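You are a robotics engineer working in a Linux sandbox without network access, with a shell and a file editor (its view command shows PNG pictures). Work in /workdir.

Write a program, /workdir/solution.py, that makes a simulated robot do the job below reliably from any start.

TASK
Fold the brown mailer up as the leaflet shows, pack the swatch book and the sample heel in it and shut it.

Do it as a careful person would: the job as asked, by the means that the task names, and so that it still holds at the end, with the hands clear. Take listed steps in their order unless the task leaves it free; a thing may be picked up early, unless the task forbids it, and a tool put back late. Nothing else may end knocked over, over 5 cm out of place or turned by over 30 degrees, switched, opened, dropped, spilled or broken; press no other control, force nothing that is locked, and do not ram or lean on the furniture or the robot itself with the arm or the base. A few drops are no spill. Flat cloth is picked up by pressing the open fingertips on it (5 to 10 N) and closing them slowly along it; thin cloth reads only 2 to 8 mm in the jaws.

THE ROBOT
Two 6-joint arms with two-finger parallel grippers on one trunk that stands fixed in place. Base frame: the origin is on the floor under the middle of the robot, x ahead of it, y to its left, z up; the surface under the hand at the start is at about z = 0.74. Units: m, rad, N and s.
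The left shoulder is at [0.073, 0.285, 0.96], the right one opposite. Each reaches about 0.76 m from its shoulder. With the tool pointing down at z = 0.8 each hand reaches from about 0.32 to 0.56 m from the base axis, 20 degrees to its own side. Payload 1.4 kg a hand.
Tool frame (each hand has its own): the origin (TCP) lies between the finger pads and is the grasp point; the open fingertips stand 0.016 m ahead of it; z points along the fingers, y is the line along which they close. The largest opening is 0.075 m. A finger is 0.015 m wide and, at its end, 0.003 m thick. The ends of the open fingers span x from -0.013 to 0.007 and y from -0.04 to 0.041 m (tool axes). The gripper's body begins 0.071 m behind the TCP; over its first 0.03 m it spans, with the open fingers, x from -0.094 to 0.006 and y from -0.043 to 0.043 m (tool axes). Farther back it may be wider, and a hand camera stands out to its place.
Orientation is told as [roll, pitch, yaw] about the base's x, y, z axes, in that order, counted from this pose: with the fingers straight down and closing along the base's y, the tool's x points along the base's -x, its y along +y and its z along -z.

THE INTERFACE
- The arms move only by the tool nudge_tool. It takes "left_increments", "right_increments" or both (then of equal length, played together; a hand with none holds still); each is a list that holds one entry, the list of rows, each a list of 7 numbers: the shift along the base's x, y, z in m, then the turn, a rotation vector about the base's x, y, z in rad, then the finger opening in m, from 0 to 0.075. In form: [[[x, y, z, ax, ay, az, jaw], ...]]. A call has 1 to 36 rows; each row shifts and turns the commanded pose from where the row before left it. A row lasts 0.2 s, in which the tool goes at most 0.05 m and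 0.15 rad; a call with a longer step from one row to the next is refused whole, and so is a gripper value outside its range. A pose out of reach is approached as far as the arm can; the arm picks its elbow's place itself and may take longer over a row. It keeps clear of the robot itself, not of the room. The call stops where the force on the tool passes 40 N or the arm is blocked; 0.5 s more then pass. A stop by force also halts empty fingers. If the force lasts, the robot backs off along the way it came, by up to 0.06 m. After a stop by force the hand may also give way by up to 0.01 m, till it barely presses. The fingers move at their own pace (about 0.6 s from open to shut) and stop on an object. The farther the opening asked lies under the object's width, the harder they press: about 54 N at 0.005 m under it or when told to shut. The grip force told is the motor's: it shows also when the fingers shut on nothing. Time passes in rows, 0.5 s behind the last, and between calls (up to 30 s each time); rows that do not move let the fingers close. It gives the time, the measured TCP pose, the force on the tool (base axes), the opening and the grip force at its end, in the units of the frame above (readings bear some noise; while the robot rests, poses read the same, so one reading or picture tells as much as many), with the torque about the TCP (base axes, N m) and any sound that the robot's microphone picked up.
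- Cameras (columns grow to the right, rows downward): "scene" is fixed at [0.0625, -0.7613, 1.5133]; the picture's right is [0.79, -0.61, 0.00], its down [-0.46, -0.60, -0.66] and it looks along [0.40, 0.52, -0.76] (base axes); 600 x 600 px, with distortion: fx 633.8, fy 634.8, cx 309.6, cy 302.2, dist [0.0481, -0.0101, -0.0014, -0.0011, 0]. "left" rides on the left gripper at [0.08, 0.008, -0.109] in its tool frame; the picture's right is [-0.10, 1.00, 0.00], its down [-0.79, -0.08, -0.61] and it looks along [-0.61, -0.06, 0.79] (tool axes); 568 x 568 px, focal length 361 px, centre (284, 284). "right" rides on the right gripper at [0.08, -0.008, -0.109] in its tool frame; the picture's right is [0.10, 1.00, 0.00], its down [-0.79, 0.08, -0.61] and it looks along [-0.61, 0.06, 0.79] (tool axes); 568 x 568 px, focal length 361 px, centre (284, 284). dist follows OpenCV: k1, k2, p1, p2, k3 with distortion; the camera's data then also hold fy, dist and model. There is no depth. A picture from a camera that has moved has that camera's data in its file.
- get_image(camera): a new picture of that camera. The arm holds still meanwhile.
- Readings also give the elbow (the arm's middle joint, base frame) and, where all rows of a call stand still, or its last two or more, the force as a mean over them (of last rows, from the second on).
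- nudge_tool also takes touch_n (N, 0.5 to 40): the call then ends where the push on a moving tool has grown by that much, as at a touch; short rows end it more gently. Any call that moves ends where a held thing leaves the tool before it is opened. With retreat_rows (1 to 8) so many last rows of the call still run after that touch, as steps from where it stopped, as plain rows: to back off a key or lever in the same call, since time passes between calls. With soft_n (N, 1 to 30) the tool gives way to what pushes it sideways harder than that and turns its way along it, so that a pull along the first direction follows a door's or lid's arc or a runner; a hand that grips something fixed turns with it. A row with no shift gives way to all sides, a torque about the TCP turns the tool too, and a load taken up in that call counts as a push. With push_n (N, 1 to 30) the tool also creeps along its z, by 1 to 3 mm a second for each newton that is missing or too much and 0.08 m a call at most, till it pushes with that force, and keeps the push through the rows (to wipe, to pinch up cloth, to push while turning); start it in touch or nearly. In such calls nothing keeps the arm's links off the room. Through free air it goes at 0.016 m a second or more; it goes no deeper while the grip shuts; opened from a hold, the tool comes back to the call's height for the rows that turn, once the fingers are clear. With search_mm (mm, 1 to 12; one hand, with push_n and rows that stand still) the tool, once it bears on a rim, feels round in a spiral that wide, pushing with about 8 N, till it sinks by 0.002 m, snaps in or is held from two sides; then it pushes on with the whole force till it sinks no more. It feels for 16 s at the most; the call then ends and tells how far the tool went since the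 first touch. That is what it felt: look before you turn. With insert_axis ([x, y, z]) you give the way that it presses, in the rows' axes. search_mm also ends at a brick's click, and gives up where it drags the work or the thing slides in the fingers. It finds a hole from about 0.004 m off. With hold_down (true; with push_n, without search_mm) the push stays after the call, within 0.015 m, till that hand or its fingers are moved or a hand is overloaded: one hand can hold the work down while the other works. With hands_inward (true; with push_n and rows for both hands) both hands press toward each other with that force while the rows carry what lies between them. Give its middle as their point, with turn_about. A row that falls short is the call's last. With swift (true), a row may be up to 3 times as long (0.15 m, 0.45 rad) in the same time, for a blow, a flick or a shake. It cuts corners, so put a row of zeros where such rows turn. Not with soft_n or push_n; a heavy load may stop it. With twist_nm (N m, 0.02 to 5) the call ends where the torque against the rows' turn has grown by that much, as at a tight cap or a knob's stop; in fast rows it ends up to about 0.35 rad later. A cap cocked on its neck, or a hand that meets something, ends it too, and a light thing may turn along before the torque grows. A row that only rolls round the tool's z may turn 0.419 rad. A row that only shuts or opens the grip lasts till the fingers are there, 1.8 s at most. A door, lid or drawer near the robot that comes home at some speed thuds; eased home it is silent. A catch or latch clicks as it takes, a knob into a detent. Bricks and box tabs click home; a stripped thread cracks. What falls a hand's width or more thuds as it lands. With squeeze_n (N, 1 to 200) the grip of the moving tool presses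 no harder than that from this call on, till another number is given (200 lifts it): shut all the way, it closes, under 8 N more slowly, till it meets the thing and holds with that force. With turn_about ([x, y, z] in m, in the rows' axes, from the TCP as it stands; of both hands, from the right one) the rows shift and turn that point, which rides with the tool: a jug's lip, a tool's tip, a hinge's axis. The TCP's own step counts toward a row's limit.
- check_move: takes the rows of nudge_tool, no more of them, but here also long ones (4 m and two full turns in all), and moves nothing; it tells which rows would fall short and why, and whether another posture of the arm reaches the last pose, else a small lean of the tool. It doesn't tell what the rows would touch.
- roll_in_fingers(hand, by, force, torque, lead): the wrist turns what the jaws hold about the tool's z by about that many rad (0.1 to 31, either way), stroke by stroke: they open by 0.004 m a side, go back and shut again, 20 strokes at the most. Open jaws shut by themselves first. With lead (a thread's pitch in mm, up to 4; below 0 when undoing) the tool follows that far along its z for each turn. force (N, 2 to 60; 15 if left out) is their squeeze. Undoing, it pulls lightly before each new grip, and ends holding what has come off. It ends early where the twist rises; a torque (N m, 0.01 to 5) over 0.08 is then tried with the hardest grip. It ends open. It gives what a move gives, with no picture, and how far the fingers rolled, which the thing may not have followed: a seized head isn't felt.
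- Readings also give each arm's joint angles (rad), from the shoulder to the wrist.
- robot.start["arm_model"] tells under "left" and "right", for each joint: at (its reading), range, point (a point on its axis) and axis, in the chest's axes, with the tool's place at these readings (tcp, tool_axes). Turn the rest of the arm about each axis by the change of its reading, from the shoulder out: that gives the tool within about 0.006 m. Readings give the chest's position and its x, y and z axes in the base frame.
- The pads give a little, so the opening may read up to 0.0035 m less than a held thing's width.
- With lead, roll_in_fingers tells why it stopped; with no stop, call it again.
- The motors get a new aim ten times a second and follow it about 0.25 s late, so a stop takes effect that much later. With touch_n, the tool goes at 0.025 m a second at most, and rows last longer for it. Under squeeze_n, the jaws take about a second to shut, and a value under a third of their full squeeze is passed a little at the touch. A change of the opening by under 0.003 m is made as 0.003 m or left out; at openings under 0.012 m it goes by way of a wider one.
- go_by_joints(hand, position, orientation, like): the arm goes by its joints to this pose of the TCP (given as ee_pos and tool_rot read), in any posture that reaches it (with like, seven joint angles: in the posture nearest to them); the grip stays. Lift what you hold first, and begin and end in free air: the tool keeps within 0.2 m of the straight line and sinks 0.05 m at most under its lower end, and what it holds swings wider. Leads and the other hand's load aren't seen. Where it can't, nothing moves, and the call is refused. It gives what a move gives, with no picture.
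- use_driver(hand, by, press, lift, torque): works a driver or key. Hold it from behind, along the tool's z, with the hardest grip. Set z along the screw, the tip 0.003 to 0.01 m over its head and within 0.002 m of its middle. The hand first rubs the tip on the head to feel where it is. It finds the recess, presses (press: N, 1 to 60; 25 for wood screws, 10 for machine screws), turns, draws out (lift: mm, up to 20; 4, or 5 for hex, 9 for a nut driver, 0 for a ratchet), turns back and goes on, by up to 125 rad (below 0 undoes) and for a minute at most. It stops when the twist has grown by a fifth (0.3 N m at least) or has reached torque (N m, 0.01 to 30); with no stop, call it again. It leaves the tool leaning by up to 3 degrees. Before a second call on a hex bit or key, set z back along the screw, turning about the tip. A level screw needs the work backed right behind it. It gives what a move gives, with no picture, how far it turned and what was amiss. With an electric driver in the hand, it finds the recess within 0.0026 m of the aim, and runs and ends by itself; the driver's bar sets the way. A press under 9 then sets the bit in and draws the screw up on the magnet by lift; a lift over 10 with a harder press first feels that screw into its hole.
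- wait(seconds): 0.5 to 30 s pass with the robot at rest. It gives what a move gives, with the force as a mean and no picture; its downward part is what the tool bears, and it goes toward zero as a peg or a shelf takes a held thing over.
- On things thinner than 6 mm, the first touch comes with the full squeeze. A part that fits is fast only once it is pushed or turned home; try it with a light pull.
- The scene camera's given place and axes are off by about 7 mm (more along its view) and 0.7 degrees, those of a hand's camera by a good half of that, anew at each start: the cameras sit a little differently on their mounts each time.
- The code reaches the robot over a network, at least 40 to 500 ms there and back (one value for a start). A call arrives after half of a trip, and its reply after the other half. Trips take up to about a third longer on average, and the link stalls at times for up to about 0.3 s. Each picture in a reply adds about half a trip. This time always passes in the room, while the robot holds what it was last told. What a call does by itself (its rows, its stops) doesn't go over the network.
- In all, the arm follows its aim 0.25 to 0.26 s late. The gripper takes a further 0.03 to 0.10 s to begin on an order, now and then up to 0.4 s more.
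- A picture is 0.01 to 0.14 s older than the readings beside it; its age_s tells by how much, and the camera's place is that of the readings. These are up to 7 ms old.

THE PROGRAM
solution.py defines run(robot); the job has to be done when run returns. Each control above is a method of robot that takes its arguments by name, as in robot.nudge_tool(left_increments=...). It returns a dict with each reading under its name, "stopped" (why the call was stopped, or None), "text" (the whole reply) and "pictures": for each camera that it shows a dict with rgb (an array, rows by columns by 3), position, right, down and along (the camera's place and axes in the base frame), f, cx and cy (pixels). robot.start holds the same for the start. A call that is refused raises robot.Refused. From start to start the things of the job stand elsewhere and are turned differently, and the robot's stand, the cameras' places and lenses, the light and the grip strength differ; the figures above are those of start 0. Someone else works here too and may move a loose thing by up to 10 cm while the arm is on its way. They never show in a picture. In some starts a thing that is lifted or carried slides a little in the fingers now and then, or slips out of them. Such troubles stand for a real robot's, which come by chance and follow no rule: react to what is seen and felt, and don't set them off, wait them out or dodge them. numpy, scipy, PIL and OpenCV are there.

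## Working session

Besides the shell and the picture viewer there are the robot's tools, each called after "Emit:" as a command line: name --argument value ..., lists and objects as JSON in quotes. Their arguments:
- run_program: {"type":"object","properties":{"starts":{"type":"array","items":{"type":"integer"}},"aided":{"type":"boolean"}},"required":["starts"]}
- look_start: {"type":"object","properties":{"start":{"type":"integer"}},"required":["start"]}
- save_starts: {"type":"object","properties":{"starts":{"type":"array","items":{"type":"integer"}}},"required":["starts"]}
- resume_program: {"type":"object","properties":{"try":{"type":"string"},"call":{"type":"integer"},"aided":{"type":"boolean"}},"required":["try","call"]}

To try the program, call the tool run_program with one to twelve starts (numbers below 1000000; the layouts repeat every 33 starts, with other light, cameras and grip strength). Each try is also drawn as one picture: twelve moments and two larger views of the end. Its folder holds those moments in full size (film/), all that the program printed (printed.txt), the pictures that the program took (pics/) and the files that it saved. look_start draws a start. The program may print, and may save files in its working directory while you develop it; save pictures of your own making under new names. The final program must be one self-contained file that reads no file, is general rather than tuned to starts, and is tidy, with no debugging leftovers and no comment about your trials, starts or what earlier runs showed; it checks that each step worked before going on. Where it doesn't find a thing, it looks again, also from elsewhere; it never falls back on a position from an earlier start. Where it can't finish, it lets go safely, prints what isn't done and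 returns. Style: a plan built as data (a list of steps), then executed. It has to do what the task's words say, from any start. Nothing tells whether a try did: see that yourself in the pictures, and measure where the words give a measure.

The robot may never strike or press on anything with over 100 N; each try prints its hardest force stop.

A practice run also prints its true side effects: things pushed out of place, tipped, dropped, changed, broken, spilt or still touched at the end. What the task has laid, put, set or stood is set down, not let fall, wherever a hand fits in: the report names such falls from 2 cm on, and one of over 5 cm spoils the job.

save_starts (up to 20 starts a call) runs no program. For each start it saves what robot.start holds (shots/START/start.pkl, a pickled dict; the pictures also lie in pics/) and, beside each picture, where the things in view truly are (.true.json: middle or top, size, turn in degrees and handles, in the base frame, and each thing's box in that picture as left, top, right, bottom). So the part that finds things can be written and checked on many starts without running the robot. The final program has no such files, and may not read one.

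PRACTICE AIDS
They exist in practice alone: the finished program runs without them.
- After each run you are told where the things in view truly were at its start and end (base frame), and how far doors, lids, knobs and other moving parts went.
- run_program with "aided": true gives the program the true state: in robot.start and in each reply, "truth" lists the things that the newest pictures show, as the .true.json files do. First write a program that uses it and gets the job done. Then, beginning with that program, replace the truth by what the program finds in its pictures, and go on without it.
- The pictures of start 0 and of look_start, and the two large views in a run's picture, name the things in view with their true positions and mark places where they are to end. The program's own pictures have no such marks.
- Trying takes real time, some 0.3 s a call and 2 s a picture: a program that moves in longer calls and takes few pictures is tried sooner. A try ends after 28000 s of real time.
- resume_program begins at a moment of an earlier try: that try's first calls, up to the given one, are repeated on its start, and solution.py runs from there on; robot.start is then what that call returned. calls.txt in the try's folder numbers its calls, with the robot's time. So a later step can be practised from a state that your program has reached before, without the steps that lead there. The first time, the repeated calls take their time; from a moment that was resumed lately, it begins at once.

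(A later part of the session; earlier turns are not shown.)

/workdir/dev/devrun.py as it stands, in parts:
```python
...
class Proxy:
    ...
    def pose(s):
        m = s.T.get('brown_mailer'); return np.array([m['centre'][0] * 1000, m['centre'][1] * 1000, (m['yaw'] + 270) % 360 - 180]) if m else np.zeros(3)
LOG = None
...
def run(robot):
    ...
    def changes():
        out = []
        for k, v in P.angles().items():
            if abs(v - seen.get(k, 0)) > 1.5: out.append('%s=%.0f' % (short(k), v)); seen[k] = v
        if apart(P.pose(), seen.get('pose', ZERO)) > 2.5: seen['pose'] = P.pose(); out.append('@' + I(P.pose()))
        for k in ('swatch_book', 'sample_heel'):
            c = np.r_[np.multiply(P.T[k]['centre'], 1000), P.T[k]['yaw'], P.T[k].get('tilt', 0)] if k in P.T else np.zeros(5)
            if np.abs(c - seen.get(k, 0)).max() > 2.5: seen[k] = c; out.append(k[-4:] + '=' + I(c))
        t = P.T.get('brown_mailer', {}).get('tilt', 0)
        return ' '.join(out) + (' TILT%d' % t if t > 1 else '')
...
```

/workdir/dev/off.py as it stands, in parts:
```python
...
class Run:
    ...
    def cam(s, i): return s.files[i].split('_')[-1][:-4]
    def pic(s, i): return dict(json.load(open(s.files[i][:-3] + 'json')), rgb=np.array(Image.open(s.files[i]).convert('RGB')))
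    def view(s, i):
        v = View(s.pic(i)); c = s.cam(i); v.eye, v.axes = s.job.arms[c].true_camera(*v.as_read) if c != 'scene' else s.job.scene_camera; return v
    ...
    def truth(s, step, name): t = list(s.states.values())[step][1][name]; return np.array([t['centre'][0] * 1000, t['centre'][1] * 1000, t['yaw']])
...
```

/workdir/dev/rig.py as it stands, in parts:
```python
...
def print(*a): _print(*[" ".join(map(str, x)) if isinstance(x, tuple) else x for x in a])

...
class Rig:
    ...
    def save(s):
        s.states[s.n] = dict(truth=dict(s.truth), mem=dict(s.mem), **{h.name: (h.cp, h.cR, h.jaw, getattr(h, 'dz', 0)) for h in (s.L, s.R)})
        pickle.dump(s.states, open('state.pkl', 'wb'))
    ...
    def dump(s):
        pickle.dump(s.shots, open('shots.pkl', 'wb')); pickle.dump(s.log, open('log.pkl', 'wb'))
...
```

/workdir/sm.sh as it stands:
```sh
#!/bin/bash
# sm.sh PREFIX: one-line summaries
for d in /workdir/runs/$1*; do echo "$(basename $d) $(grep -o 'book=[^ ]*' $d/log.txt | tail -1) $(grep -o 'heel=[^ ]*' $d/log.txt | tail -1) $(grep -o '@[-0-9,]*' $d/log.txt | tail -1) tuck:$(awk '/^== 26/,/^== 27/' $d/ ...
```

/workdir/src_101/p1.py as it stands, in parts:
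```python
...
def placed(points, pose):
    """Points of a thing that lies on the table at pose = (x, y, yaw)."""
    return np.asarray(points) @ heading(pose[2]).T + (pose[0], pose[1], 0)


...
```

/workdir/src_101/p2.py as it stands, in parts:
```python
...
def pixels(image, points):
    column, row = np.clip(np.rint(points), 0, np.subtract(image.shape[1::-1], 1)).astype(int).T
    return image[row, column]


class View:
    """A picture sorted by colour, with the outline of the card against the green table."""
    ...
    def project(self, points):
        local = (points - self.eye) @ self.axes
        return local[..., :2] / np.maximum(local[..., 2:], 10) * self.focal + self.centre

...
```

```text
  TROUBLE the swatch book is nowhere to be seen
  MISS 0 find the mailer, the swatch book and the sample heel
  TROUBLE the swatch book is out of reach
  MISS 1 set the swatch book aside
  TROUBLE the swatch book is out of reach
  MISS 1 set the swatch book aside
  TROUBLE the swatch book is out of reach
  MISS 1 set the swatch book aside
  TROUBLE the swatch book is out of reach
  MISS 1 set the swatch book aside
  TROUBLE the swatch book is out of reach
  MISS 1 set the swatch book aside
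  TROUBLE the swatch book is out of reach
  MISS 1 set the swatch book aside
FAILED set the swatch book aside the swatch book is out of reach
END #396

start 27: the program ran to its end; ended at 1054 s after 543 calls; force stops 0; side effects: none; picture: runs/102_start27/film.png
truly, at the start (base frame, m): brown mailer middle [0.452, -0.101, 0.741], turned -118.0 degrees; swatch book middle [0.364, 0.273, 0.748], turned -179.0 degrees; brown mailer inside top [0.456, -0.103, 0.743], turned -118.0 degrees; sample heel middle [0.444, -0.441, 0.748], turned -8.0 degrees; brown mailer left front ear middle [0.428, 0.057, 0.741], turned to -0.0 degrees (shut 90.0, open 0.0); brown mailer front wall middle [0.368, -0.057, 0.741], turned to 0.0 degrees (shut 90.0, open 0.0); brown mailer right front ear middle [0.309, -0.171, 0.741], turned to -0.0 degrees (shut 90.0, open 0.0); brown mailer right wall top middle [0.373, -0.251, 0.741], turned to 0.0 degrees (shut 90.0, open 0.0); brown mailer right outer wall middle [0.389, -0.221, 0.741], turned to 0.0 degrees (shut 90.0, open 0.0); brown mailer right inner wall middle [0.357, -0.282, 0.741], turned to 0.0 degrees (shut 90.0, open 0.0); brown mailer left outer wall middle [0.515, 0.019, 0.741], turned to 0.0 degrees (shut 90.0, open 0.0); brown mailer left wall top middle [0.531, 0.049, 0.741], turned to 0.0 degrees (shut 90.0, open 0.0); brown mailer left inner wall middle [0.547, 0.08, 0.741], turned to 0.0 degrees (shut 90.0, open 0.0); brown mailer right back ear middle [0.476, -0.259, 0.741], turned to 0.0 degrees (shut 90.0, open 0.0); brown mailer left back ear middle [0.595, -0.031, 0.741], turned to 0.0 degrees (shut 90.0, open 0.0); brown mailer back wall middle [0.537, -0.145, 0.741], turned to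 -0.0 degrees (shut 90.0, open 0.0)
truly, at the end (base frame, m): brown mailer right wall top middle [0.424, -0.105, 0.804], turned to 90.9 degrees (shut 90.0, open 0.0); brown mailer left wall top middle [0.423, 0.096, 0.804], turned to 91.1 degrees (shut 90.0, open 0.0); brown mailer right outer wall middle [0.424, -0.108, 0.773], turned to 89.6 degrees (shut 90.0, open 0.0); brown mailer right lid wing middle [0.424, -0.097, 0.779], turned to 89.1 degrees (shut 90.0, open 0.0); brown mailer left outer wall middle [0.423, 0.099, 0.773], turned to 89.6 degrees (shut 90.0, open 0.0); brown mailer left lid wing middle [0.423, 0.088, 0.779], turned to 89.1 degrees (shut 90.0, open 0.0); brown mailer left inner wall middle [0.423, 0.092, 0.773], turned to 88.2 degrees (shut 90.0, open 0.0); brown mailer lid middle [0.424, -0.004, 0.802], turned to 90.9 degrees (shut 90.0, open 0.0); brown mailer front wall middle [0.359, -0.005, 0.773], turned to 89.2 degrees (shut 90.0, open 0.0); brown mailer tuck flap middle [0.362, -0.005, 0.772], turned to 88.7 degrees (shut 90.0, open 0.0); brown mailer back wall middle [0.487, -0.004, 0.773], turned to 91.2 degrees (shut 90.0, open 0.0); orange t-shirt middle [0.683, 0.393, 0.784], its own corners (two of the hem, then the upper outer ends) [[0.675, 0.487, 0.744], [0.702, 0.383, 0.742], [0.554, 0.474, 0.752], [0.742, 0.462, 0.741]], the middle of its top edge [0.651, 0.283, 0.744], 12% lying open
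truly, parts that move: brown mailer left front ear turns from 90 (shut) to 0 (open) degrees: -0 at the start, -3.5 to 162.3 on the way, 89.6 at the end; brown mailer front wall turns from 90 (shut) to 0 (open) degrees: 0 at the start, 0 to 136.3 on the way, 89.2 at the end; brown mailer right front ear turns from 90 (shut) to 0 (open) degrees: -0 at the start, -3.5 to 156.3 on the way, 89.6 at the end; brown mailer right wall top turns from 90 (shut) to 0 (open) degrees: 0 at the start, 0 to 98.4 on the way, 90.9 at the end; brown mailer right outer wall turns from 90 (shut) to 0 (open) degrees: 0 at the start, 0 to 90.4 on the way, 89.6 at the end; brown mailer right inner wall turns from 90 (shut) to 0 (open) degrees: 0 at the start, 0 to 103.1 on the way, 88.5 at the end; brown mailer left outer wall turns from 90 (shut) to 0 (open) degrees: 0 at the start, 0 to 90.5 on the way, 89.6 at the end; brown mailer left wall top turns from 90 (shut) to 0 (open) degrees: 0 at the start, 0 to 98.2 on the way, 91.1 at the end
  STOP stopped in row 1 (left hand): the held thing left the tool; the commanded pose is now the measured one
  STOP stopped in row 1 (right hand): the held thing left the tool; the commanded pose is now the measured one
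DONE
END #543 back=91 flap=89 front=89 lbe=90 lfe=90 li=88 lo=90 lt=91 lw=89 lid=91 rbe=90 rfe=90 ri=88 ro=90 rt=91 rw=89

start 28: the program ran to its end; ended at 1086 s after 569 calls; force stops 0; side effects: none; picture: runs/102_start28/film.png
truly, at the start (base frame, m): brown mailer middle [0.335, -0.163, 0.741], turned -65.0 degrees; swatch book middle [0.4, 0.186, 0.748], turned 125.0 degrees; brown mailer inside top [0.338, -0.161, 0.743], turned -65.0 degrees; sample heel middle [0.348, -0.503, 0.748], turned -12.0 degrees; brown mailer left wall top middle [0.263, -0.009, 0.741], turned to 0.0 degrees (shut 90.0, open 0.0); brown mailer left outer wall middle [0.278, -0.041, 0.741], turned to 0.0 degrees (shut 90.0, open 0.0); brown mailer left inner wall middle [0.249, 0.022, 0.741], turned to 0.0 degrees (shut 90.0, open 0.0); brown mailer right front ear middle [0.304, -0.319, 0.741], turned to -0.0 degrees (shut 90.0, open 0.0); brown mailer left back ear middle [0.366, -0.007, 0.741], turned to 0.0 degrees (shut 90.0, open 0.0); brown mailer left front ear middle [0.195, -0.086, 0.741], turned to -0.0 degrees (shut 90.0, open 0.0); brown mailer right inner wall middle [0.421, -0.348, 0.741], turned to 0.0 degrees (shut 90.0, open 0.0); brown mailer right wall top middle [0.407, -0.317, 0.741], turned to 0.0 degrees (shut 90.0, open 0.0); brown mailer right outer wall middle [0.392, -0.285, 0.741], turned to 0.0 degrees (shut 90.0, open 0.0); brown mailer back wall middle [0.422, -0.123, 0.741], turned to -0.0 degrees (shut 90.0, open 0.0); brown mailer front wall middle [0.249, -0.203, 0.741], turned to 0.0 degrees (shut 90.0, open 0.0); brown mailer left lid wing middle [0.459, 0.022, 0.741], turned to 0.0 degrees (shut 90.0, open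 0.0)
truly, at the end (base frame, m): brown mailer right wall top middle [0.421, -0.103, 0.804], turned to 91.4 degrees (shut 90.0, open 0.0); brown mailer left wall top middle [0.424, 0.097, 0.805], turned to 88.9 degrees (shut 90.0, open 0.0); brown mailer right outer wall middle [0.421, -0.107, 0.773], turned to 89.6 degrees (shut 90.0, open 0.0); brown mailer right lid wing middle [0.421, -0.095, 0.779], turned to 89.0 degrees (shut 90.0, open 0.0); brown mailer left outer wall middle [0.424, 0.1, 0.773], turned to 89.6 degrees (shut 90.0, open 0.0); brown mailer left lid wing middle [0.424, 0.089, 0.779], turned to 89.1 degrees (shut 90.0, open 0.0); brown mailer left inner wall middle [0.424, 0.093, 0.774], turned to 90.4 degrees (shut 90.0, open 0.0); brown mailer lid middle [0.423, -0.003, 0.802], turned to 90.9 degrees (shut 90.0, open 0.0); brown mailer front wall middle [0.358, -0.002, 0.773], turned to 89.2 degrees (shut 90.0, open 0.0); brown mailer tuck flap middle [0.361, -0.002, 0.772], turned to 88.7 degrees (shut 90.0, open 0.0); brown mailer back wall middle [0.486, -0.004, 0.773], turned to 91.2 degrees (shut 90.0, open 0.0); orange t-shirt middle [0.634, 0.332, 0.778], its own corners (two of the hem, then the upper outer ends) [[0.625, 0.437, 0.743], [0.652, 0.333, 0.742], [0.502, 0.409, 0.756], [0.693, 0.412, 0.741]], the middle of its top edge [0.602, 0.231, 0.744], 12% lying open
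truly, parts that move: brown mailer left wall top turns from 90 (shut) to 0 (open) degrees: 0 at the start, 0 to 99.1 on the way, 88.9 at the end; brown mailer left outer wall turns from 90 (shut) to 0 (open) degrees: 0 at the start, -0.1 to 90.5 on the way, 89.6 at the end; brown mailer left inner wall turns from 90 (shut) to 0 (open) degrees: 0 at the start, 0 to 106.2 on the way, 90.4 at the end; brown mailer right front ear turns from 90 (shut) to 0 (open) degrees: -0 at the start, -3.2 to 157 on the way, 89.6 at the end; brown mailer left back ear turns from 90 (shut) to 0 (open) degrees: 0 at the start, -67.7 to 143.7 on the way, 89.6 at the end; brown mailer left front ear turns from 90 (shut) to 0 (open) degrees: -0 at the start, -3.2 to 158.7 on the way, 89.6 at the end; brown mailer right inner wall turns from 90 (shut) to 0 (open) degrees: 0 at the start, 0 to 108.5 on the way, 88 at the end; brown mailer right wall top turns from 90 (shut) to 0 (open) degrees: 0 at the start, 0 to 98.8 on the way, 91.4 at the end
  MISS 4 pry the right lid wing up
  STOP stopped in row 2 (right hand): the held thing left the tool; the commanded pose is now the measured one
DONE
END #569 back=91 flap=89 front=89 lbe=90 lfe=90 li=90 lo=90 lt=89 lw=89 lid=91 rbe=90 rfe=90 ri=88 ro=90 rt=91 rw=89

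start 29: the program ran to its end; ended at 1086 s after 566 calls; force stops 0; side effects: none; picture: runs/102_start29/film.png
truly, at the start (base frame, m): brown mailer middle [0.445, -0.153, 0.741], turned -99.0 degrees; swatch book middle [0.375, 0.181, 0.748], turned 44.0 degrees; brown mailer inside top [0.449, -0.154, 0.743], turned -99.0 degrees; sample heel middle [0.379, -0.516, 0.748], turned -6.0 degrees; brown mailer left front ear middle [0.371, -0.012, 0.741], turned to -0.0 degrees (shut 90.0, open 0.0); brown mailer front wall middle [0.351, -0.139, 0.741], turned to 0.0 degrees (shut 90.0, open 0.0); brown mailer left outer wall middle [0.465, -0.02, 0.741], turned to 0.0 degrees (shut 90.0, open 0.0); brown mailer left wall top middle [0.471, 0.015, 0.741], turned to 0.0 degrees (shut 90.0, open 0.0); brown mailer left inner wall middle [0.476, 0.048, 0.741], turned to 0.0 degrees (shut 90.0, open 0.0); brown mailer right front ear middle [0.332, -0.266, 0.741], turned to -0.0 degrees (shut 90.0, open 0.0); brown mailer left back ear middle [0.558, -0.041, 0.741], turned to 0.0 degrees (shut 90.0, open 0.0); brown mailer right inner wall middle [0.413, -0.355, 0.741], turned to 0.0 degrees (shut 90.0, open 0.0); brown mailer right outer wall middle [0.424, -0.287, 0.741], turned to 0.0 degrees (shut 90.0, open 0.0); brown mailer back wall middle [0.539, -0.168, 0.741], turned to -0.0 degrees (shut 90.0, open 0.0); brown mailer right wall top middle [0.419, -0.321, 0.741], turned to 0.0 degrees (shut 90.0, open 0.0); brown mailer right back ear middle [0.518, -0.295, 0.741], turned to 0.0 degrees (shut 90.0, open 0.0)
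truly, at the end (base frame, m): brown mailer right wall top middle [0.414, -0.104, 0.804], turned to 91.9 degrees (shut 90.0, open 0.0); brown mailer left wall top middle [0.417, 0.096, 0.804], turned to 91.9 degrees (shut 90.0, open 0.0); brown mailer right outer wall middle [0.414, -0.108, 0.773], turned to 89.6 degrees (shut 90.0, open 0.0); brown mailer right lid wing middle [0.414, -0.097, 0.779], turned to 89.0 degrees (shut 90.0, open 0.0); brown mailer right inner wall middle [0.414, -0.101, 0.773], turned to 87.4 degrees (shut 90.0, open 0.0); brown mailer left outer wall middle [0.418, 0.099, 0.773], turned to 89.6 degrees (shut 90.0, open 0.0); brown mailer left lid wing middle [0.417, 0.088, 0.779], turned to 89.0 degrees (shut 90.0, open 0.0); brown mailer left inner wall middle [0.417, 0.092, 0.773], turned to 87.4 degrees (shut 90.0, open 0.0); brown mailer lid middle [0.416, -0.004, 0.802], turned to 90.9 degrees (shut 90.0, open 0.0); brown mailer front wall middle [0.351, -0.003, 0.773], turned to 89.2 degrees (shut 90.0, open 0.0); brown mailer tuck flap middle [0.354, -0.003, 0.772], turned to 88.7 degrees (shut 90.0, open 0.0); brown mailer back wall middle [0.479, -0.005, 0.773], turned to 91.2 degrees (shut 90.0, open 0.0); orange t-shirt middle [0.682, 0.343, 0.783], its own corners (two of the hem, then the upper outer ends) [[0.675, 0.437, 0.744], [0.702, 0.333, 0.742], [0.553, 0.423, 0.752], [0.742, 0.412, 0.741]], the middle of its top edge [0.651, 0.233, 0.744], 12% lying open
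truly, parts that move: brown mailer left front ear turns from 90 (shut) to 0 (open) degrees: -0 at the start, -5.3 to 160.1 on the way, 89.5 at the end; brown mailer front wall turns from 90 (shut) to 0 (open) degrees: 0 at the start, 0 to 137.4 on the way, 89.2 at the end; brown mailer left outer wall turns from 90 (shut) to 0 (open) degrees: 0 at the start, -0.1 to 90.5 on the way, 89.6 at the end; brown mailer left wall top turns from 90 (shut) to 0 (open) degrees: 0 at the start, 0 to 98.7 on the way, 91.9 at the end; brown mailer left inner wall turns from 90 (shut) to 0 (open) degrees: 0 at the start, 0 to 108.6 on the way, 87.4 at the end; brown mailer right front ear turns from 90 (shut) to 0 (open) degrees: -0 at the start, -5.3 to 161.5 on the way, 89.6 at the end; brown mailer left back ear turns from 90 (shut) to 0 (open) degrees: 0 at the start, -62.7 to 146.1 on the way, 89.6 at the end; brown mailer right inner wall turns from 90 (shut) to 0 (open) degrees: 0 at the start, 0 to 107.4 on the way, 87.4 at the end
  MISS 4 pry the right lid wing up
  STOP stopped in row 5 (left hand): the held thing left the tool; the commanded pose is now the measured one
DONE
END #566 back=91 flap=89 front=89 lbe=90 lfe=90 li=87 lo=90 lt=92 lw=89 lid=91 rbe=90 rfe=90 ri=87 ro=90 rt=92 rw=89

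start 31: the program ran to its end; ended at 1089 s after 581 calls; force stops 0; side effects: none; picture: runs/102_start31/film.png
truly, at the start (base frame, m): brown mailer middle [0.447, -0.149, 0.741], turned -121.0 degrees; swatch book middle [0.454, 0.182, 0.748], turned 172.0 degrees; brown mailer inside top [0.451, -0.151, 0.743], turned -121.0 degrees; sample heel middle [0.445, -0.501, 0.748], turned -12.0 degrees; brown mailer right front ear middle [0.301, -0.211, 0.741], turned to -0.0 degrees (shut 90.0, open 0.0); brown mailer right wall top middle [0.36, -0.295, 0.741], turned to 0.0 degrees (shut 90.0, open 0.0); brown mailer right outer wall middle [0.378, -0.265, 0.741], turned to 0.0 degrees (shut 90.0, open 0.0); brown mailer right inner wall middle [0.343, -0.324, 0.741], turned to 0.0 degrees (shut 90.0, open 0.0); brown mailer front wall middle [0.365, -0.1, 0.741], turned to 0.0 degrees (shut 90.0, open 0.0); brown mailer right back ear middle [0.463, -0.307, 0.741], turned to 0.0 degrees (shut 90.0, open 0.0); brown mailer back wall middle [0.529, -0.198, 0.741], turned to -0.0 degrees (shut 90.0, open 0.0); brown mailer right lid wing middle [0.552, -0.345, 0.741], turned to 0.0 degrees (shut 90.0, open 0.0); brown mailer left front ear middle [0.432, 0.01, 0.741], turned to -0.0 degrees (shut 90.0, open 0.0); brown mailer left outer wall middle [0.516, -0.033, 0.741], turned to 0.0 degrees (shut 90.0, open 0.0); brown mailer lid middle [0.61, -0.245, 0.741], turned to 0.0 degrees (shut 90.0, open 0.0); brown mailer left back ear middle [0.594, -0.086, 0.741], turned to 0.0 degrees (shut 90.0, open 0.0)
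truly, at the end (base frame, m): brown mailer right wall top middle [0.417, -0.108, 0.804], turned to 92.3 degrees (shut 90.0, open 0.0); brown mailer left wall top middle [0.423, 0.092, 0.804], turned to 91.0 degrees (shut 90.0, open 0.0); brown mailer right outer wall middle [0.417, -0.111, 0.773], turned to 89.6 degrees (shut 90.0, open 0.0); brown mailer right lid wing middle [0.417, -0.1, 0.779], turned to 89.0 degrees (shut 90.0, open 0.0); brown mailer left outer wall middle [0.423, 0.096, 0.773], turned to 89.6 degrees (shut 90.0, open 0.0); brown mailer left lid wing middle [0.423, 0.085, 0.779], turned to 89.1 degrees (shut 90.0, open 0.0); brown mailer left inner wall middle [0.423, 0.089, 0.773], turned to 88.4 degrees (shut 90.0, open 0.0); brown mailer lid middle [0.421, -0.008, 0.802], turned to 90.9 degrees (shut 90.0, open 0.0); brown mailer front wall middle [0.356, -0.006, 0.773], turned to 89.2 degrees (shut 90.0, open 0.0); brown mailer back wall middle [0.484, -0.01, 0.773], turned to 91.2 degrees (shut 90.0, open 0.0); orange t-shirt middle [0.733, 0.343, 0.784], its own corners (two of the hem, then the upper outer ends) [[0.725, 0.437, 0.744], [0.752, 0.333, 0.742], [0.604, 0.424, 0.752], [0.792, 0.412, 0.741]], the middle of its top edge [0.701, 0.233, 0.744], 12% lying open
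truly, parts that move: brown mailer right front ear turns from 90 (shut) to 0 (open) degrees: -0 at the start, -5.1 to 158.1 on the way, 89.6 at the end; brown mailer right wall top turns from 90 (shut) to 0 (open) degrees: 0 at the start, 0 to 98.7 on the way, 92.3 at the end; brown mailer right outer wall turns from 90 (shut) to 0 (open) degrees: 0 at the start, 0 to 90.4 on the way, 89.6 at the end; brown mailer right inner wall turns from 90 (shut) to 0 (open) degrees: 0 at the start, 0 to 108.5 on the way, 87 at the end; brown mailer front wall turns from 90 (shut) to 0 (open) degrees: 0 at the start, 0 to 137.3 on the way, 89.2 at the end; brown mailer right back ear turns from 90 (shut) to 0 (open) degrees: 0 at the start, -69.3 to 151.2 on the way, 89.6 at the end; brown mailer back wall turns from 90 (shut) to 0 (open) degrees: -0 at the start, -0.3 to 159.4 on the way, 91.2 at the end; brown mailer right lid wing turns from 90 (shut) to 0 (open) degrees: 0 at the start, -30.3 to 142.4 on the way, 89 at the end
  TROUBLE something holds a hand back
  MISS 16 roll the left side wall over
DONE
END #581 back=91 flap=89 front=89 lbe=90 lfe=90 li=88 lo=90 lt=91 lw=89 lid=91 rbe=90 rfe=90 ri=87 ro=90 rt=92 rw=89

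start 32: the program ran to its end; ended at 837 s after 390 calls; force stops 0; side effects: none; picture: runs/102_start32/film.png
truly, at the start (base frame, m): brown mailer middle [0.375, -0.167, 0.741], turned -73.0 degrees; swatch book middle [0.433, 0.157, 0.748], turned -175.0 degrees; brown mailer inside top [0.379, -0.166, 0.743], turned -73.0 degrees; sample heel middle [0.411, -0.491, 0.748], turned -3.0 degrees; brown mailer left inner wall middle [0.316, 0.028, 0.741], turned to 0.0 degrees (shut 90.0, open 0.0); brown mailer left wall top middle [0.326, -0.004, 0.741], turned to 0.0 degrees (shut 90.0, open 0.0); brown mailer left outer wall middle [0.336, -0.038, 0.741], turned to 0.0 degrees (shut 90.0, open 0.0); brown mailer left front ear middle [0.248, -0.071, 0.741], turned to -0.0 degrees (shut 90.0, open 0.0); brown mailer left back ear middle [0.428, -0.017, 0.741], turned to 0.0 degrees (shut 90.0, open 0.0); brown mailer front wall middle [0.284, -0.195, 0.741], turned to 0.0 degrees (shut 90.0, open 0.0); brown mailer left lid wing middle [0.524, -0.002, 0.741], turned to 0.0 degrees (shut 90.0, open 0.0); brown mailer back wall middle [0.467, -0.14, 0.741], turned to -0.0 degrees (shut 90.0, open 0.0); brown mailer lid middle [0.557, -0.113, 0.741], turned to 0.0 degrees (shut 90.0, open 0.0); brown mailer right front ear middle [0.322, -0.317, 0.741], turned to -0.0 degrees (shut 90.0, open 0.0); brown mailer right outer wall middle [0.414, -0.296, 0.741], turned to 0.0 degrees (shut 90.0, open 0.0); brown mailer right inner wall middle [0.434, -0.363, 0.741], turned to 0.0 degrees (shut 90.0, open 0.0)
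truly, at the end (base frame, m): brown mailer middle [0.375, -0.167, 0.741], turned -73.0 degrees; swatch book middle [0.433, 0.157, 0.748], turned -175.0 degrees; brown mailer inside top [0.379, -0.166, 0.743], turned -73.0 degrees; sample heel middle [0.411, -0.491, 0.748], turned -3.0 degrees; brown mailer right outer wall middle [0.414, -0.296, 0.741], turned to 0.0 degrees (shut 90.0, open 0.0); brown mailer right wall top middle [0.424, -0.33, 0.741], turned to 0.0 degrees (shut 90.0, open 0.0); brown mailer right front ear middle [0.322, -0.317, 0.741], turned to -0.0 degrees (shut 90.0, open 0.0); brown mailer front wall middle [0.284, -0.195, 0.741], turned to 0.0 degrees (shut 90.0, open 0.0); brown mailer right back ear middle [0.502, -0.263, 0.741], turned to 0.0 degrees (shut 90.0, open 0.0); brown mailer back wall middle [0.467, -0.14, 0.741], turned to -0.0 degrees (shut 90.0, open 0.0); brown mailer right inner wall middle [0.434, -0.363, 0.741], turned to 0.0 degrees (shut 90.0, open 0.0); brown mailer right lid wing middle [0.591, -0.223, 0.741], turned to 0.0 degrees (shut 90.0, open 0.0); brown mailer left outer wall middle [0.336, -0.038, 0.741], turned to 0.0 degrees (shut 90.0, open 0.0); brown mailer lid middle [0.557, -0.113, 0.741], turned to 0.0 degrees (shut 90.0, open 0.0); brown mailer left front ear middle [0.248, -0.071, 0.741], turned to -0.0 degrees (shut 90.0, open 0.0); brown mailer left back ear middle [0.428, -0.017, 0.741], turned to 0.0 degrees (shut 90.0, open 0.0)
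truly, parts that move: brown mailer left inner wall turns from 90 (shut) to 0 (open) degrees: 0 at the start, 0 to 0 on the way, 0 at the end; brown mailer left wall top turns from 90 (shut) to 0 (open) degrees: 0 at the start, 0 to 0 on the way, 0 at the end; brown mailer left outer wall turns from 90 (shut) to 0 (open) degrees: 0 at the start, 0 to 0 on the way, 0 at the end; brown mailer left front ear turns from 90 (shut) to 0 (open) degrees: -0 at the start, -0 to -0 on the way, -0 at the end; brown mailer left back ear turns from 90 (shut) to 0 (open) degrees: 0 at the start, 0 to 0 on the way, 0 at the end; brown mailer front wall turns from 90 (shut) to 0 (open) degrees: 0 at the start, 0 to 0 on the way, 0 at the end; brown mailer left lid wing turns from 90 (shut) to 0 (open) degrees: 0 at the start, 0 to 0 on the way, 0 at the end; brown mailer back wall turns from 90 (shut) to 0 (open) degrees: -0 at the start, -0 to -0 on the way, -0 at the end
  TROUBLE the swatch book is nowhere to be seen
  MISS 0 find the mailer, the swatch book and the sample heel
  TROUBLE the swatch book is nowhere to be seen
  MISS 0 find the mailer, the swatch book and the sample heel
  TROUBLE the swatch book is nowhere to be seen
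  MISS 0 find the mailer, the swatch book and the sample heel
  TROUBLE the swatch book is nowhere to be seen
  MISS 0 find the mailer, the swatch book and the sample heel
  TROUBLE the swatch book is nowhere to be seen
  MISS 0 find the mailer, the swatch book and the sample heel
  TROUBLE the swatch book is nowhere to be seen
  MISS 0 find the mailer, the swatch book and the sample heel
FAILED find the mailer, the swatch book and the sample heel the swatch book is nowhere to be seen
END #390
```

```bash
cd /workdir
sed -n '/^class View/,/^def /p' src/p2.py | head -90; sed -n '/^class Thing/,$p' src/p2.py; cat dev/off.py | head -40
```

```text
class View:
    """A picture sorted by colour, with the outline of the card against the green table."""

    def __init__(self, picture):
        self.as_read = self.eye, self.axes = camera_pose(picture)
        self.focal = np.array([picture["f"], picture.get("fy", picture["f"])])
        self.centre = np.array([picture["cx"], picture["cy"]]) - 0.5
        rgb = np.asarray(picture["rgb"], np.float32)
        if picture.get("dist") is not None:
            lens = np.vstack([np.column_stack([np.diag(self.focal), self.centre]), Z])
            rgb = cv2.undistort(rgb, lens, np.asarray(picture["dist"], float))
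        red, green, blue = np.log(cv2.GaussianBlur(rgb, (0, 0), 1.0) + 4).transpose(2, 0, 1)
        redness, yellowness, light = red - green, green - blue, green - 5.0
        table = (redness < -0.12) & (yellowness > 0.06)
        if table.sum() > 2000:
            redness += -0.27 - np.median(redness[table])
            yellowness += 0.17 - np.median(yellowness[table])
            light -= np.median(light[table])
        brown, vivid = (redness > 0.03) & (yellowness > 0.13), yellowness + redness / 2 > 0.52
        self.colours = {
            "any": np.ones_like(brown),
            "table": (redness < -0.14) & (yellowness > 0.07),
            "card": brown & ~vivid,
            "orange": brown & vivid,
            "white": (np.abs(redness) < 0.08) & (np.abs(redness + yellowness - 0.08) < 0.095) & (light > -0.1),
        }
        self.colours["ground"] = self.colours["card"] | self.colours["table"]
        both = np.dstack([self.colours["card"], self.colours["table"]]).astype(np.uint8)
        self.evidence = cv2.erode(both, np.ones((4, 4), np.uint8))[::3, ::3].copy()
        self.outline, self.normals = self.card_outline(redness + 0.06)

    def card_outline(self, level):
        inside = (level > 0).astype(np.uint8)
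        rim = inside > cv2.erode(inside, cv2.getStructuringElement(cv2.MORPH_CROSS, (3, 3)))
        points = np.argwhere(rim)[::2, ::-1].astype(float)
        slope = np.dstack(np.gradient(level)[::-1])
        normals = -pixels(cv2.GaussianBlur(slope, (0, 0), 1.2), points)
        normals /= np.linalg.norm(normals, axis=1, keepdims=True) + 1e-9
        good = np.all([pixels(self.colours[colour], points + offset * normals)
                       for colour, offset in (("card", -4), ("card", -2), ("table", 3), ("table", 4.5))], 0)
        fall = np.maximum(-(pixels(slope, points) * normals).sum(1), 0.02)
        points += normals * (np.minimum(pixels(level, points) / fall, 1) + 0.26)[:, None]
        return points[good], normals[good]

    def project(self, points):
        local = (points - self.eye) @ self.axes
        return local[..., :2] / np.maximum(local[..., 2:], 10) * self.focal + self.centre

    def sees(self, colour, points):
        """Which points of a grid lie in front of that colour."""
        image = self.colours[colour].astype(np.uint8)
        return cv2.remap(image, self.project(points).astype(np.float32), None, cv2.INTER_NEAREST)

    def behind(self, corners):
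        """How much card and how much table show where panels with these corners would."""
        mask = np.zeros(self.evidence.shape[:2], np.uint8)
        for points in by_panel((self.project(corners) * 8 / 3).astype(np.int32)):
            cv2.fillConvexPoly(mask, cv2.convexHull(points), 1, cv2.LINE_8, 3)
        return np.multiply(cv2.mean(self.evidence, mask)[:2], cv2.countNonZero(mask))

    def match(self, corners, samples, reach):
        """Pairs seen outline points with samples on the model's silhouette."""
        mask = np.zeros(self.colours["card"].shape, np.uint8)
        for points in by_panel(np.rint(self.project(corners) * 8).astype(np.int32)):
            low, high = points.reshape(2, -1, 2)
            for face in (low, high, *np.stack([low, high, np.roll(high, 1, 0), np.roll(low, 1, 0)], 1)):
                cv2.fillPoly(mask, [face], 1, cv2.LINE_8, 3)
        points, neighbours = self.project(samples).transpose(1, 0, 2)
        normals = (neighbours - points)[:, ::-1] * (1, -1)
        normals /= np.linalg.norm(normals, axis=1, keepdims=True) + 1e-9
        outward = pixels(mask, points - 1.6 * normals).astype(int) - pixels(mask, points + 1.6 * normals)
        normals *= outward[:, None]
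        rim = np.flatnonzero(outward)
        tree = cKDTree(np.c_[points[rim], 1.5 * reach * normals[rim]])
        distance, nearest = tree.query(np.c_[self.outline, 1.5 * reach * self.normals], distance_upper_bound=reach)
        paired = rim[nearest[distance < reach]]
        return paired, normals[paired], ((points[paired] - self.outline[distance < reach]) * normals[paired]).sum(1)


def agreement(views, corners):
class Thing:
    """A flat thing to pack, given by half of its outline; it has its colour at these levels."""

    HEIGHT = 17

    def __init__(self, name, colour, levels, half):
        self.name, self.colour, self.levels = name, colour, levels
        corners = np.array([(u, v, 0) for u, v in both_sides(half)], float)
        self.length, self.width, _ = np.ptp(corners, axis=0)
        self.rim = outline_samples(corners[None])[::3, 0]

    def outline(self, margin):
        return self.rim * (1 + 2 * margin / np.array([self.length, self.width, 1]))

    def shell(self, *margins):
        return np.array([self.outline(margin) + level * Z for margin, level in product(margins, self.levels)])


BOOK = Thing("swatch book", "white", [Thing.HEIGHT], [(-50, 22), (50, 22)])
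HEEL = Thing("sample heel", "orange", [2, Thing.HEIGHT], [(-32, 3), (-29, 12), (-23, 20), (-12, 26), (0, 28), (32, 26.5)])


def sighting(thing, views, room, last):
    """The pose at which the views show a thing: about at its last one, or by itself in the room's cells."""
    def shares(points):
        seen = np.array([sum(view.sees(colour, points) for view in views) for colour in (thing.colour, "ground")])
        return seen / (seen.sum(0) + 0.1)

    def lead(pose, points=thing.shell(-8, -4, -2, -1, 0)):
        own, ground = shares(placed(points, pose))
        return np.mean(own - ground)

    def convinces(pose):
        whole = any(view.sees("any", placed(thing.shell(5), pose)).all() for view in views)
        beside = shares(placed(thing.shell(10), pose))[0].mean()
        around, ground = shares(placed([thing.outline(30) + thing.HEIGHT / 2 * Z], pose)).mean((1, 2))
        by_itself = beside < 0.37 and around < 0.06 and ground > 0.3
        return whole and lead(pose, thing.shell(-5)) > 0.5 and (by_itself or np.hypot(*(pose - last)[:2]) < 15)

    own, ground = shares(CELLS + thing.HEIGHT * Z)
    ring = np.abs(np.linalg.norm(grid(range(-8, 9), range(-8, 9)), axis=2) - 7) < 1
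    apartness = cv2.filter2D(ground - 2 * own, -1, ring / ring.sum())
    apartness[np.linalg.norm((CELLS - last)[..., :2], axis=2) < 15] = 1
    likeness = room * cv2.blur(own, (5, 5)) * apartness
    for _ in range(3):
        if likeness.max() < 0.1:
            break
        guess = CELLS.reshape(-1, 3)[likeness.argmax()]
        pose = best_pose(lead, best_pose(lead, guess, (24, 24, 90), (12, 12, 30)), (3, 3, 180), (3, 3, 10))
        if convinces(pose):
            return pose
        likeness[np.linalg.norm(CELLS - guess, axis=2) < 40] = 0
    return None
"""offline access to a logged run: R = Run('093_start3'); R.view(i), R.looks, R.job, R.states"""
import pickle, glob, json, sol, numpy as np, time
from PIL import Image
from sol import *
np.set_printoptions(precision=1, suppress=True, linewidth=180)
class Run:
    def __init__(s, name):
        s.dir = '/workdir/runs/' + name; s.states = pickle.load(open(s.dir + '/state.pkl', 'rb')); s.looks = pickle.load(open(s.dir + '/looks.pkl', 'rb'))
        s.job = pickle.loads(list(s.states.values())[-1][2]); s.files = [f for f in sorted(glob.glob(s.dir + '/pics/*.png'), key=lambda f: int(f.split('/')[-1].split('_')[0])) if '/000_' not in f]
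    def cam(s, i): return s.files[i].split('_')[-1][:-4]
    def pic(s, i): return dict(json.load(open(s.files[i][:-3] + 'json')), rgb=np.array(Image.open(s.files[i]).convert('RGB')))
    def view(s, i):
        v = View(s.pic(i)); c = s.cam(i); v.eye, v.axes = s.job.arms[c].true_camera(*v.as_read) if c != 'scene' else s.job.scene_camera; return v
    def look_views(s, L): return [s.view(i) for i in range(L['pic'] - len(L['cams']), L['pic'])]
    def truth(s, step, name): t = list(s.states.values())[step][1][name]; return np.array([t['centre'][0] * 1000, t['centre'][1] * 1000, t['yaw']])
def short(n): return ''.join(w[0] for w in n.split('_')) if '_' in n else n
```

```bash
cd /workdir/dev; cat > u7.py <<'E'
from off import *
rows = []
for name in ('102_start18', '102_start26', '102_start32', '102_start19'):
    R = Run(name); t = R.truth(0, 'swatch_book'); tiles = []
    for i in range(26):
        v = View(R.pic(i)); p = v.project(placed(17 * Z, t)); H = v.colours['any'].shape[0]
        if 20 < p[0] < H - 20 and 20 < p[1] < H - 20 and len(tiles) < 6:
            rgb = R.pic(i)['rgb']; m = np.zeros_like(rgb); m[v.colours['white']] = 255; m[v.colours['table']] = (0, 120, 0); m[v.colours['card']] = (150, 100, 40); m[v.colours['orange']] = (255, 120, 0)
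            c = lambda im: cv2.getRectSubPix(im, (170, 130), tuple(map(float, p)))
            tile = np.vstack([c(rgb), c(m)]); cv2.putText(tile, f'{i}{R.cam(i)[0]}', (2, 14), 0, .5, (255, 0, 0)); tiles.append(tile)
    tiles += [np.zeros_like(tiles[0])] * (6 - len(tiles)); rows.append(np.hstack(tiles))
Image.fromarray(np.vstack(rows)).save('/workdir/dev/u7.png')
E
python3 u7.py
```

```text
(no output)
```

View /workdir/dev/u7.png

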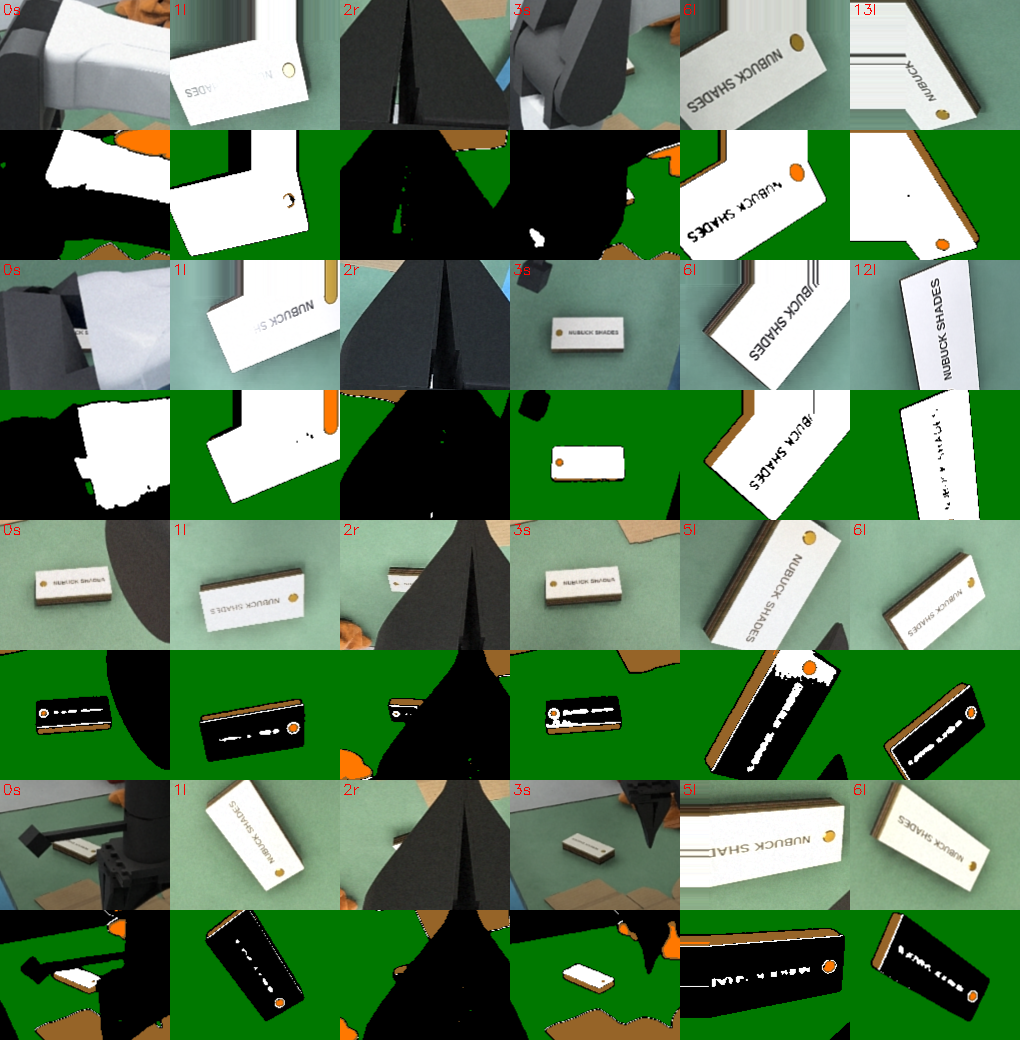

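```bash
cd /workdir/dev; cat > u8.py <<'E'
from off import *
from multiprocessing import Pool
import os
def chans(pic):
    rgb = np.asarray(pic['rgb'], np.float32); red, green, blue = np.log(cv2.GaussianBlur(rgb, (0, 0), 1.0) + 4).transpose(2, 0, 1)
    r, y, l = red - green, green - blue, green - 5.0; table = (r < -0.12) & (y > 0.06); off = np.median(r[table]), np.median(y[table]), np.median(l[table])
    return np.dstack([r - .27 - off[0], y + .17 - off[1], l - off[2], rgb.max(2) / 255]), off
def one(name):
    R = Run(name); t = R.truth(0, 'swatch_book'); out = []; m = R.truth(0, 'brown_mailer') + (0, 0, 90)
    for i in range(25):
        pic = R.pic(i); v = R.view(i); p = v.project(placed([(u, w, 17) for u in (-20, 0, 20) for w in (-12, 12)], t)); H = v.colours['any'].shape[0]
        if p.min() > 3 and p.max() < H - 3:
            C, off = chans(pic); c = np.median(pixels(C, p), 0)
            if c[2] > -0.1 and c[0] > -.2 and v.colours['card'].sum() > 500: out.append(np.r_[c, np.median(C[v.colours['card']], 0)[:3], off[:2]])
    return name, np.array(out)
np.set_printoptions(precision=2)
names = [os.path.basename(d) for d in sorted(glob.glob('/workdir/runs/10[012]_*') + glob.glob('/workdir/runs/099_start[29]*'))]
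res = Pool(8).map(one, names); pickle.dump(res, open('u8.pkl', 'wb'))
for n, o in res:
    if len(o): print(n[-8:], len(o), ' '.join('%s %.2f..%.2f' % (k, o[:, j].min(), o[:, j].max()) for j, k in ((0, 'r'), (1, 'y'), (2, 'l'), (4, 'cr'), (5, 'cy'), (6, 'cl'))).replace('0.', '.'), 'sat', (o[:, 3] > .98).sum())
E
python3 u8.py
```

```text
_start20 9 r -.06..-.00 y .03...07 l .24...43 cr .11...13 cy .24...25 cl -.13...05 sat 8
_start21 7 r -.07...02 y .03...04 l .18...52 cr .13...16 cy .24...26 cl -.68...07 sat 0
_start22 7 r -.03...02 y .02...05 l .26...37 cr .12...14 cy .24...33 cl -.86...10 sat 6
_start23 4 r -.06...02 y .03...08 l .01...53 cr .12...15 cy .17...25 cl -1.08...12 sat 1
9_start9 8 r -.07...00 y -.04...02 l .32...50 cr .12...14 cy .24...29 cl -.74...04 sat 1
_start10 7 r -.04...00 y -.03...02 l -.08...44 cr .11...14 cy .24...25 cl -.12...06 sat 5
_start11 4 r -.06...02 y .03...08 l .2...45 cr .12...15 cy .24...26 cl -.53...07 sat 1
_start12 7 r .01...04 y .05...07 l .22...44 cr .12...15 cy .24...25 cl -.05...02 sat 5
_start14 5 r -.01...01 y .03...06 l .24...41 cr .12...14 cy .24...25 cl -.0...04 sat 3
_start30 7 r -.01...02 y -.0...05 l .24...52 cr .11...16 cy .22...25 cl -.2..-.00 sat 2
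0_start6 6 r .01...03 y .01...05 l .27...54 cr .12...15 cy .24...25 cl -.02...09 sat 3
0_start7 6 r -.03...00 y -.01...02 l .39...48 cr .12...14 cy .25...26 cl -.07...08 sat 3
0_start8 4 r -.11...04 y .09...10 l -.07...17 cr .13...15 cy .18...25 cl -1.2..-.04 sat 0
1_start0 6 r -.13..-.01 y .01...08 l -.0...24 cr .12...14 cy .24...26 cl -.09...12 sat 1
1_start1 6 r -.04..-.02 y .0...03 l .26...40 cr .11...14 cy .24...25 cl -.16...08 sat 6
_start13 6 r -.04...00 y .02...04 l .34...54 cr .13...15 cy .24...25 cl -.07...04 sat 1
_start15 8 r -.04...01 y .03...05 l .17...46 cr .12...15 cy .24...26 cl -.18...02 sat 2
_start16 6 r -.07..-.00 y .04...09 l .01...47 cr .11...14 cy .24...25 cl -.71...08 sat 3
_start17 9 r -.03...00 y -.04...02 l .34...52 cr .12...15 cy .24...26 cl -.07...10 sat 7
1_start3 5 r -.03...02 y .05...06 l .44...53 cr .09...15 cy .2...25 cl -.8...14 sat 3
1_start5 3 r -.1...01 y .04...07 l .21...47 cr .13...15 cy .25...26 cl -.02...04 sat 0
1_start6 6 r .01...03 y .01...05 l .27...54 cr .12...15 cy .24...25 cl -.02...09 sat 3
_start18 6 r -.02...02 y -.03...06 l .1...54 cr .13...15 cy .25...26 cl -.04...06 sat 1
_start19 6 r -.04..-.00 y -.05...04 l .25...47 cr .14...16 cy .25...26 cl -.04..-.01 sat 2
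_start24 7 r .02...04 y .04...06 l .31...49 cr .11...15 cy .22...25 cl -.94...07 sat 3
_start25 7 r -.09..-.01 y -.01...03 l .29...53 cr .11...14 cy .24...25 cl -.1...09 sat 5
_start26 4 r .02...04 y .06...10 l .39...50 cr .12...15 cy .23...25 cl -.82...18 sat 2
_start27 5 r -.03...02 y -.01...04 l .05...44 cr .08...15 cy .21...25 cl -.61...09 sat 2
_start28 8 r -.04...01 y .02...04 l .16...51 cr .12...15 cy .24...27 cl -.13...06 sat 1
_start29 4 r -.04...02 y .05...06 l .37...47 cr .12...15 cy .24...25 cl -.03...03 sat 3
_start31 6 r -.03...01 y -.01...04 l .35...52 cr .12...15 cy .24...25 cl -.03...06 sat 3
_start32 8 r -.16..-.03 y .0...10 l -.06...37 cr .1...12 cy .24...25 cl -.1...11 sat 0
```

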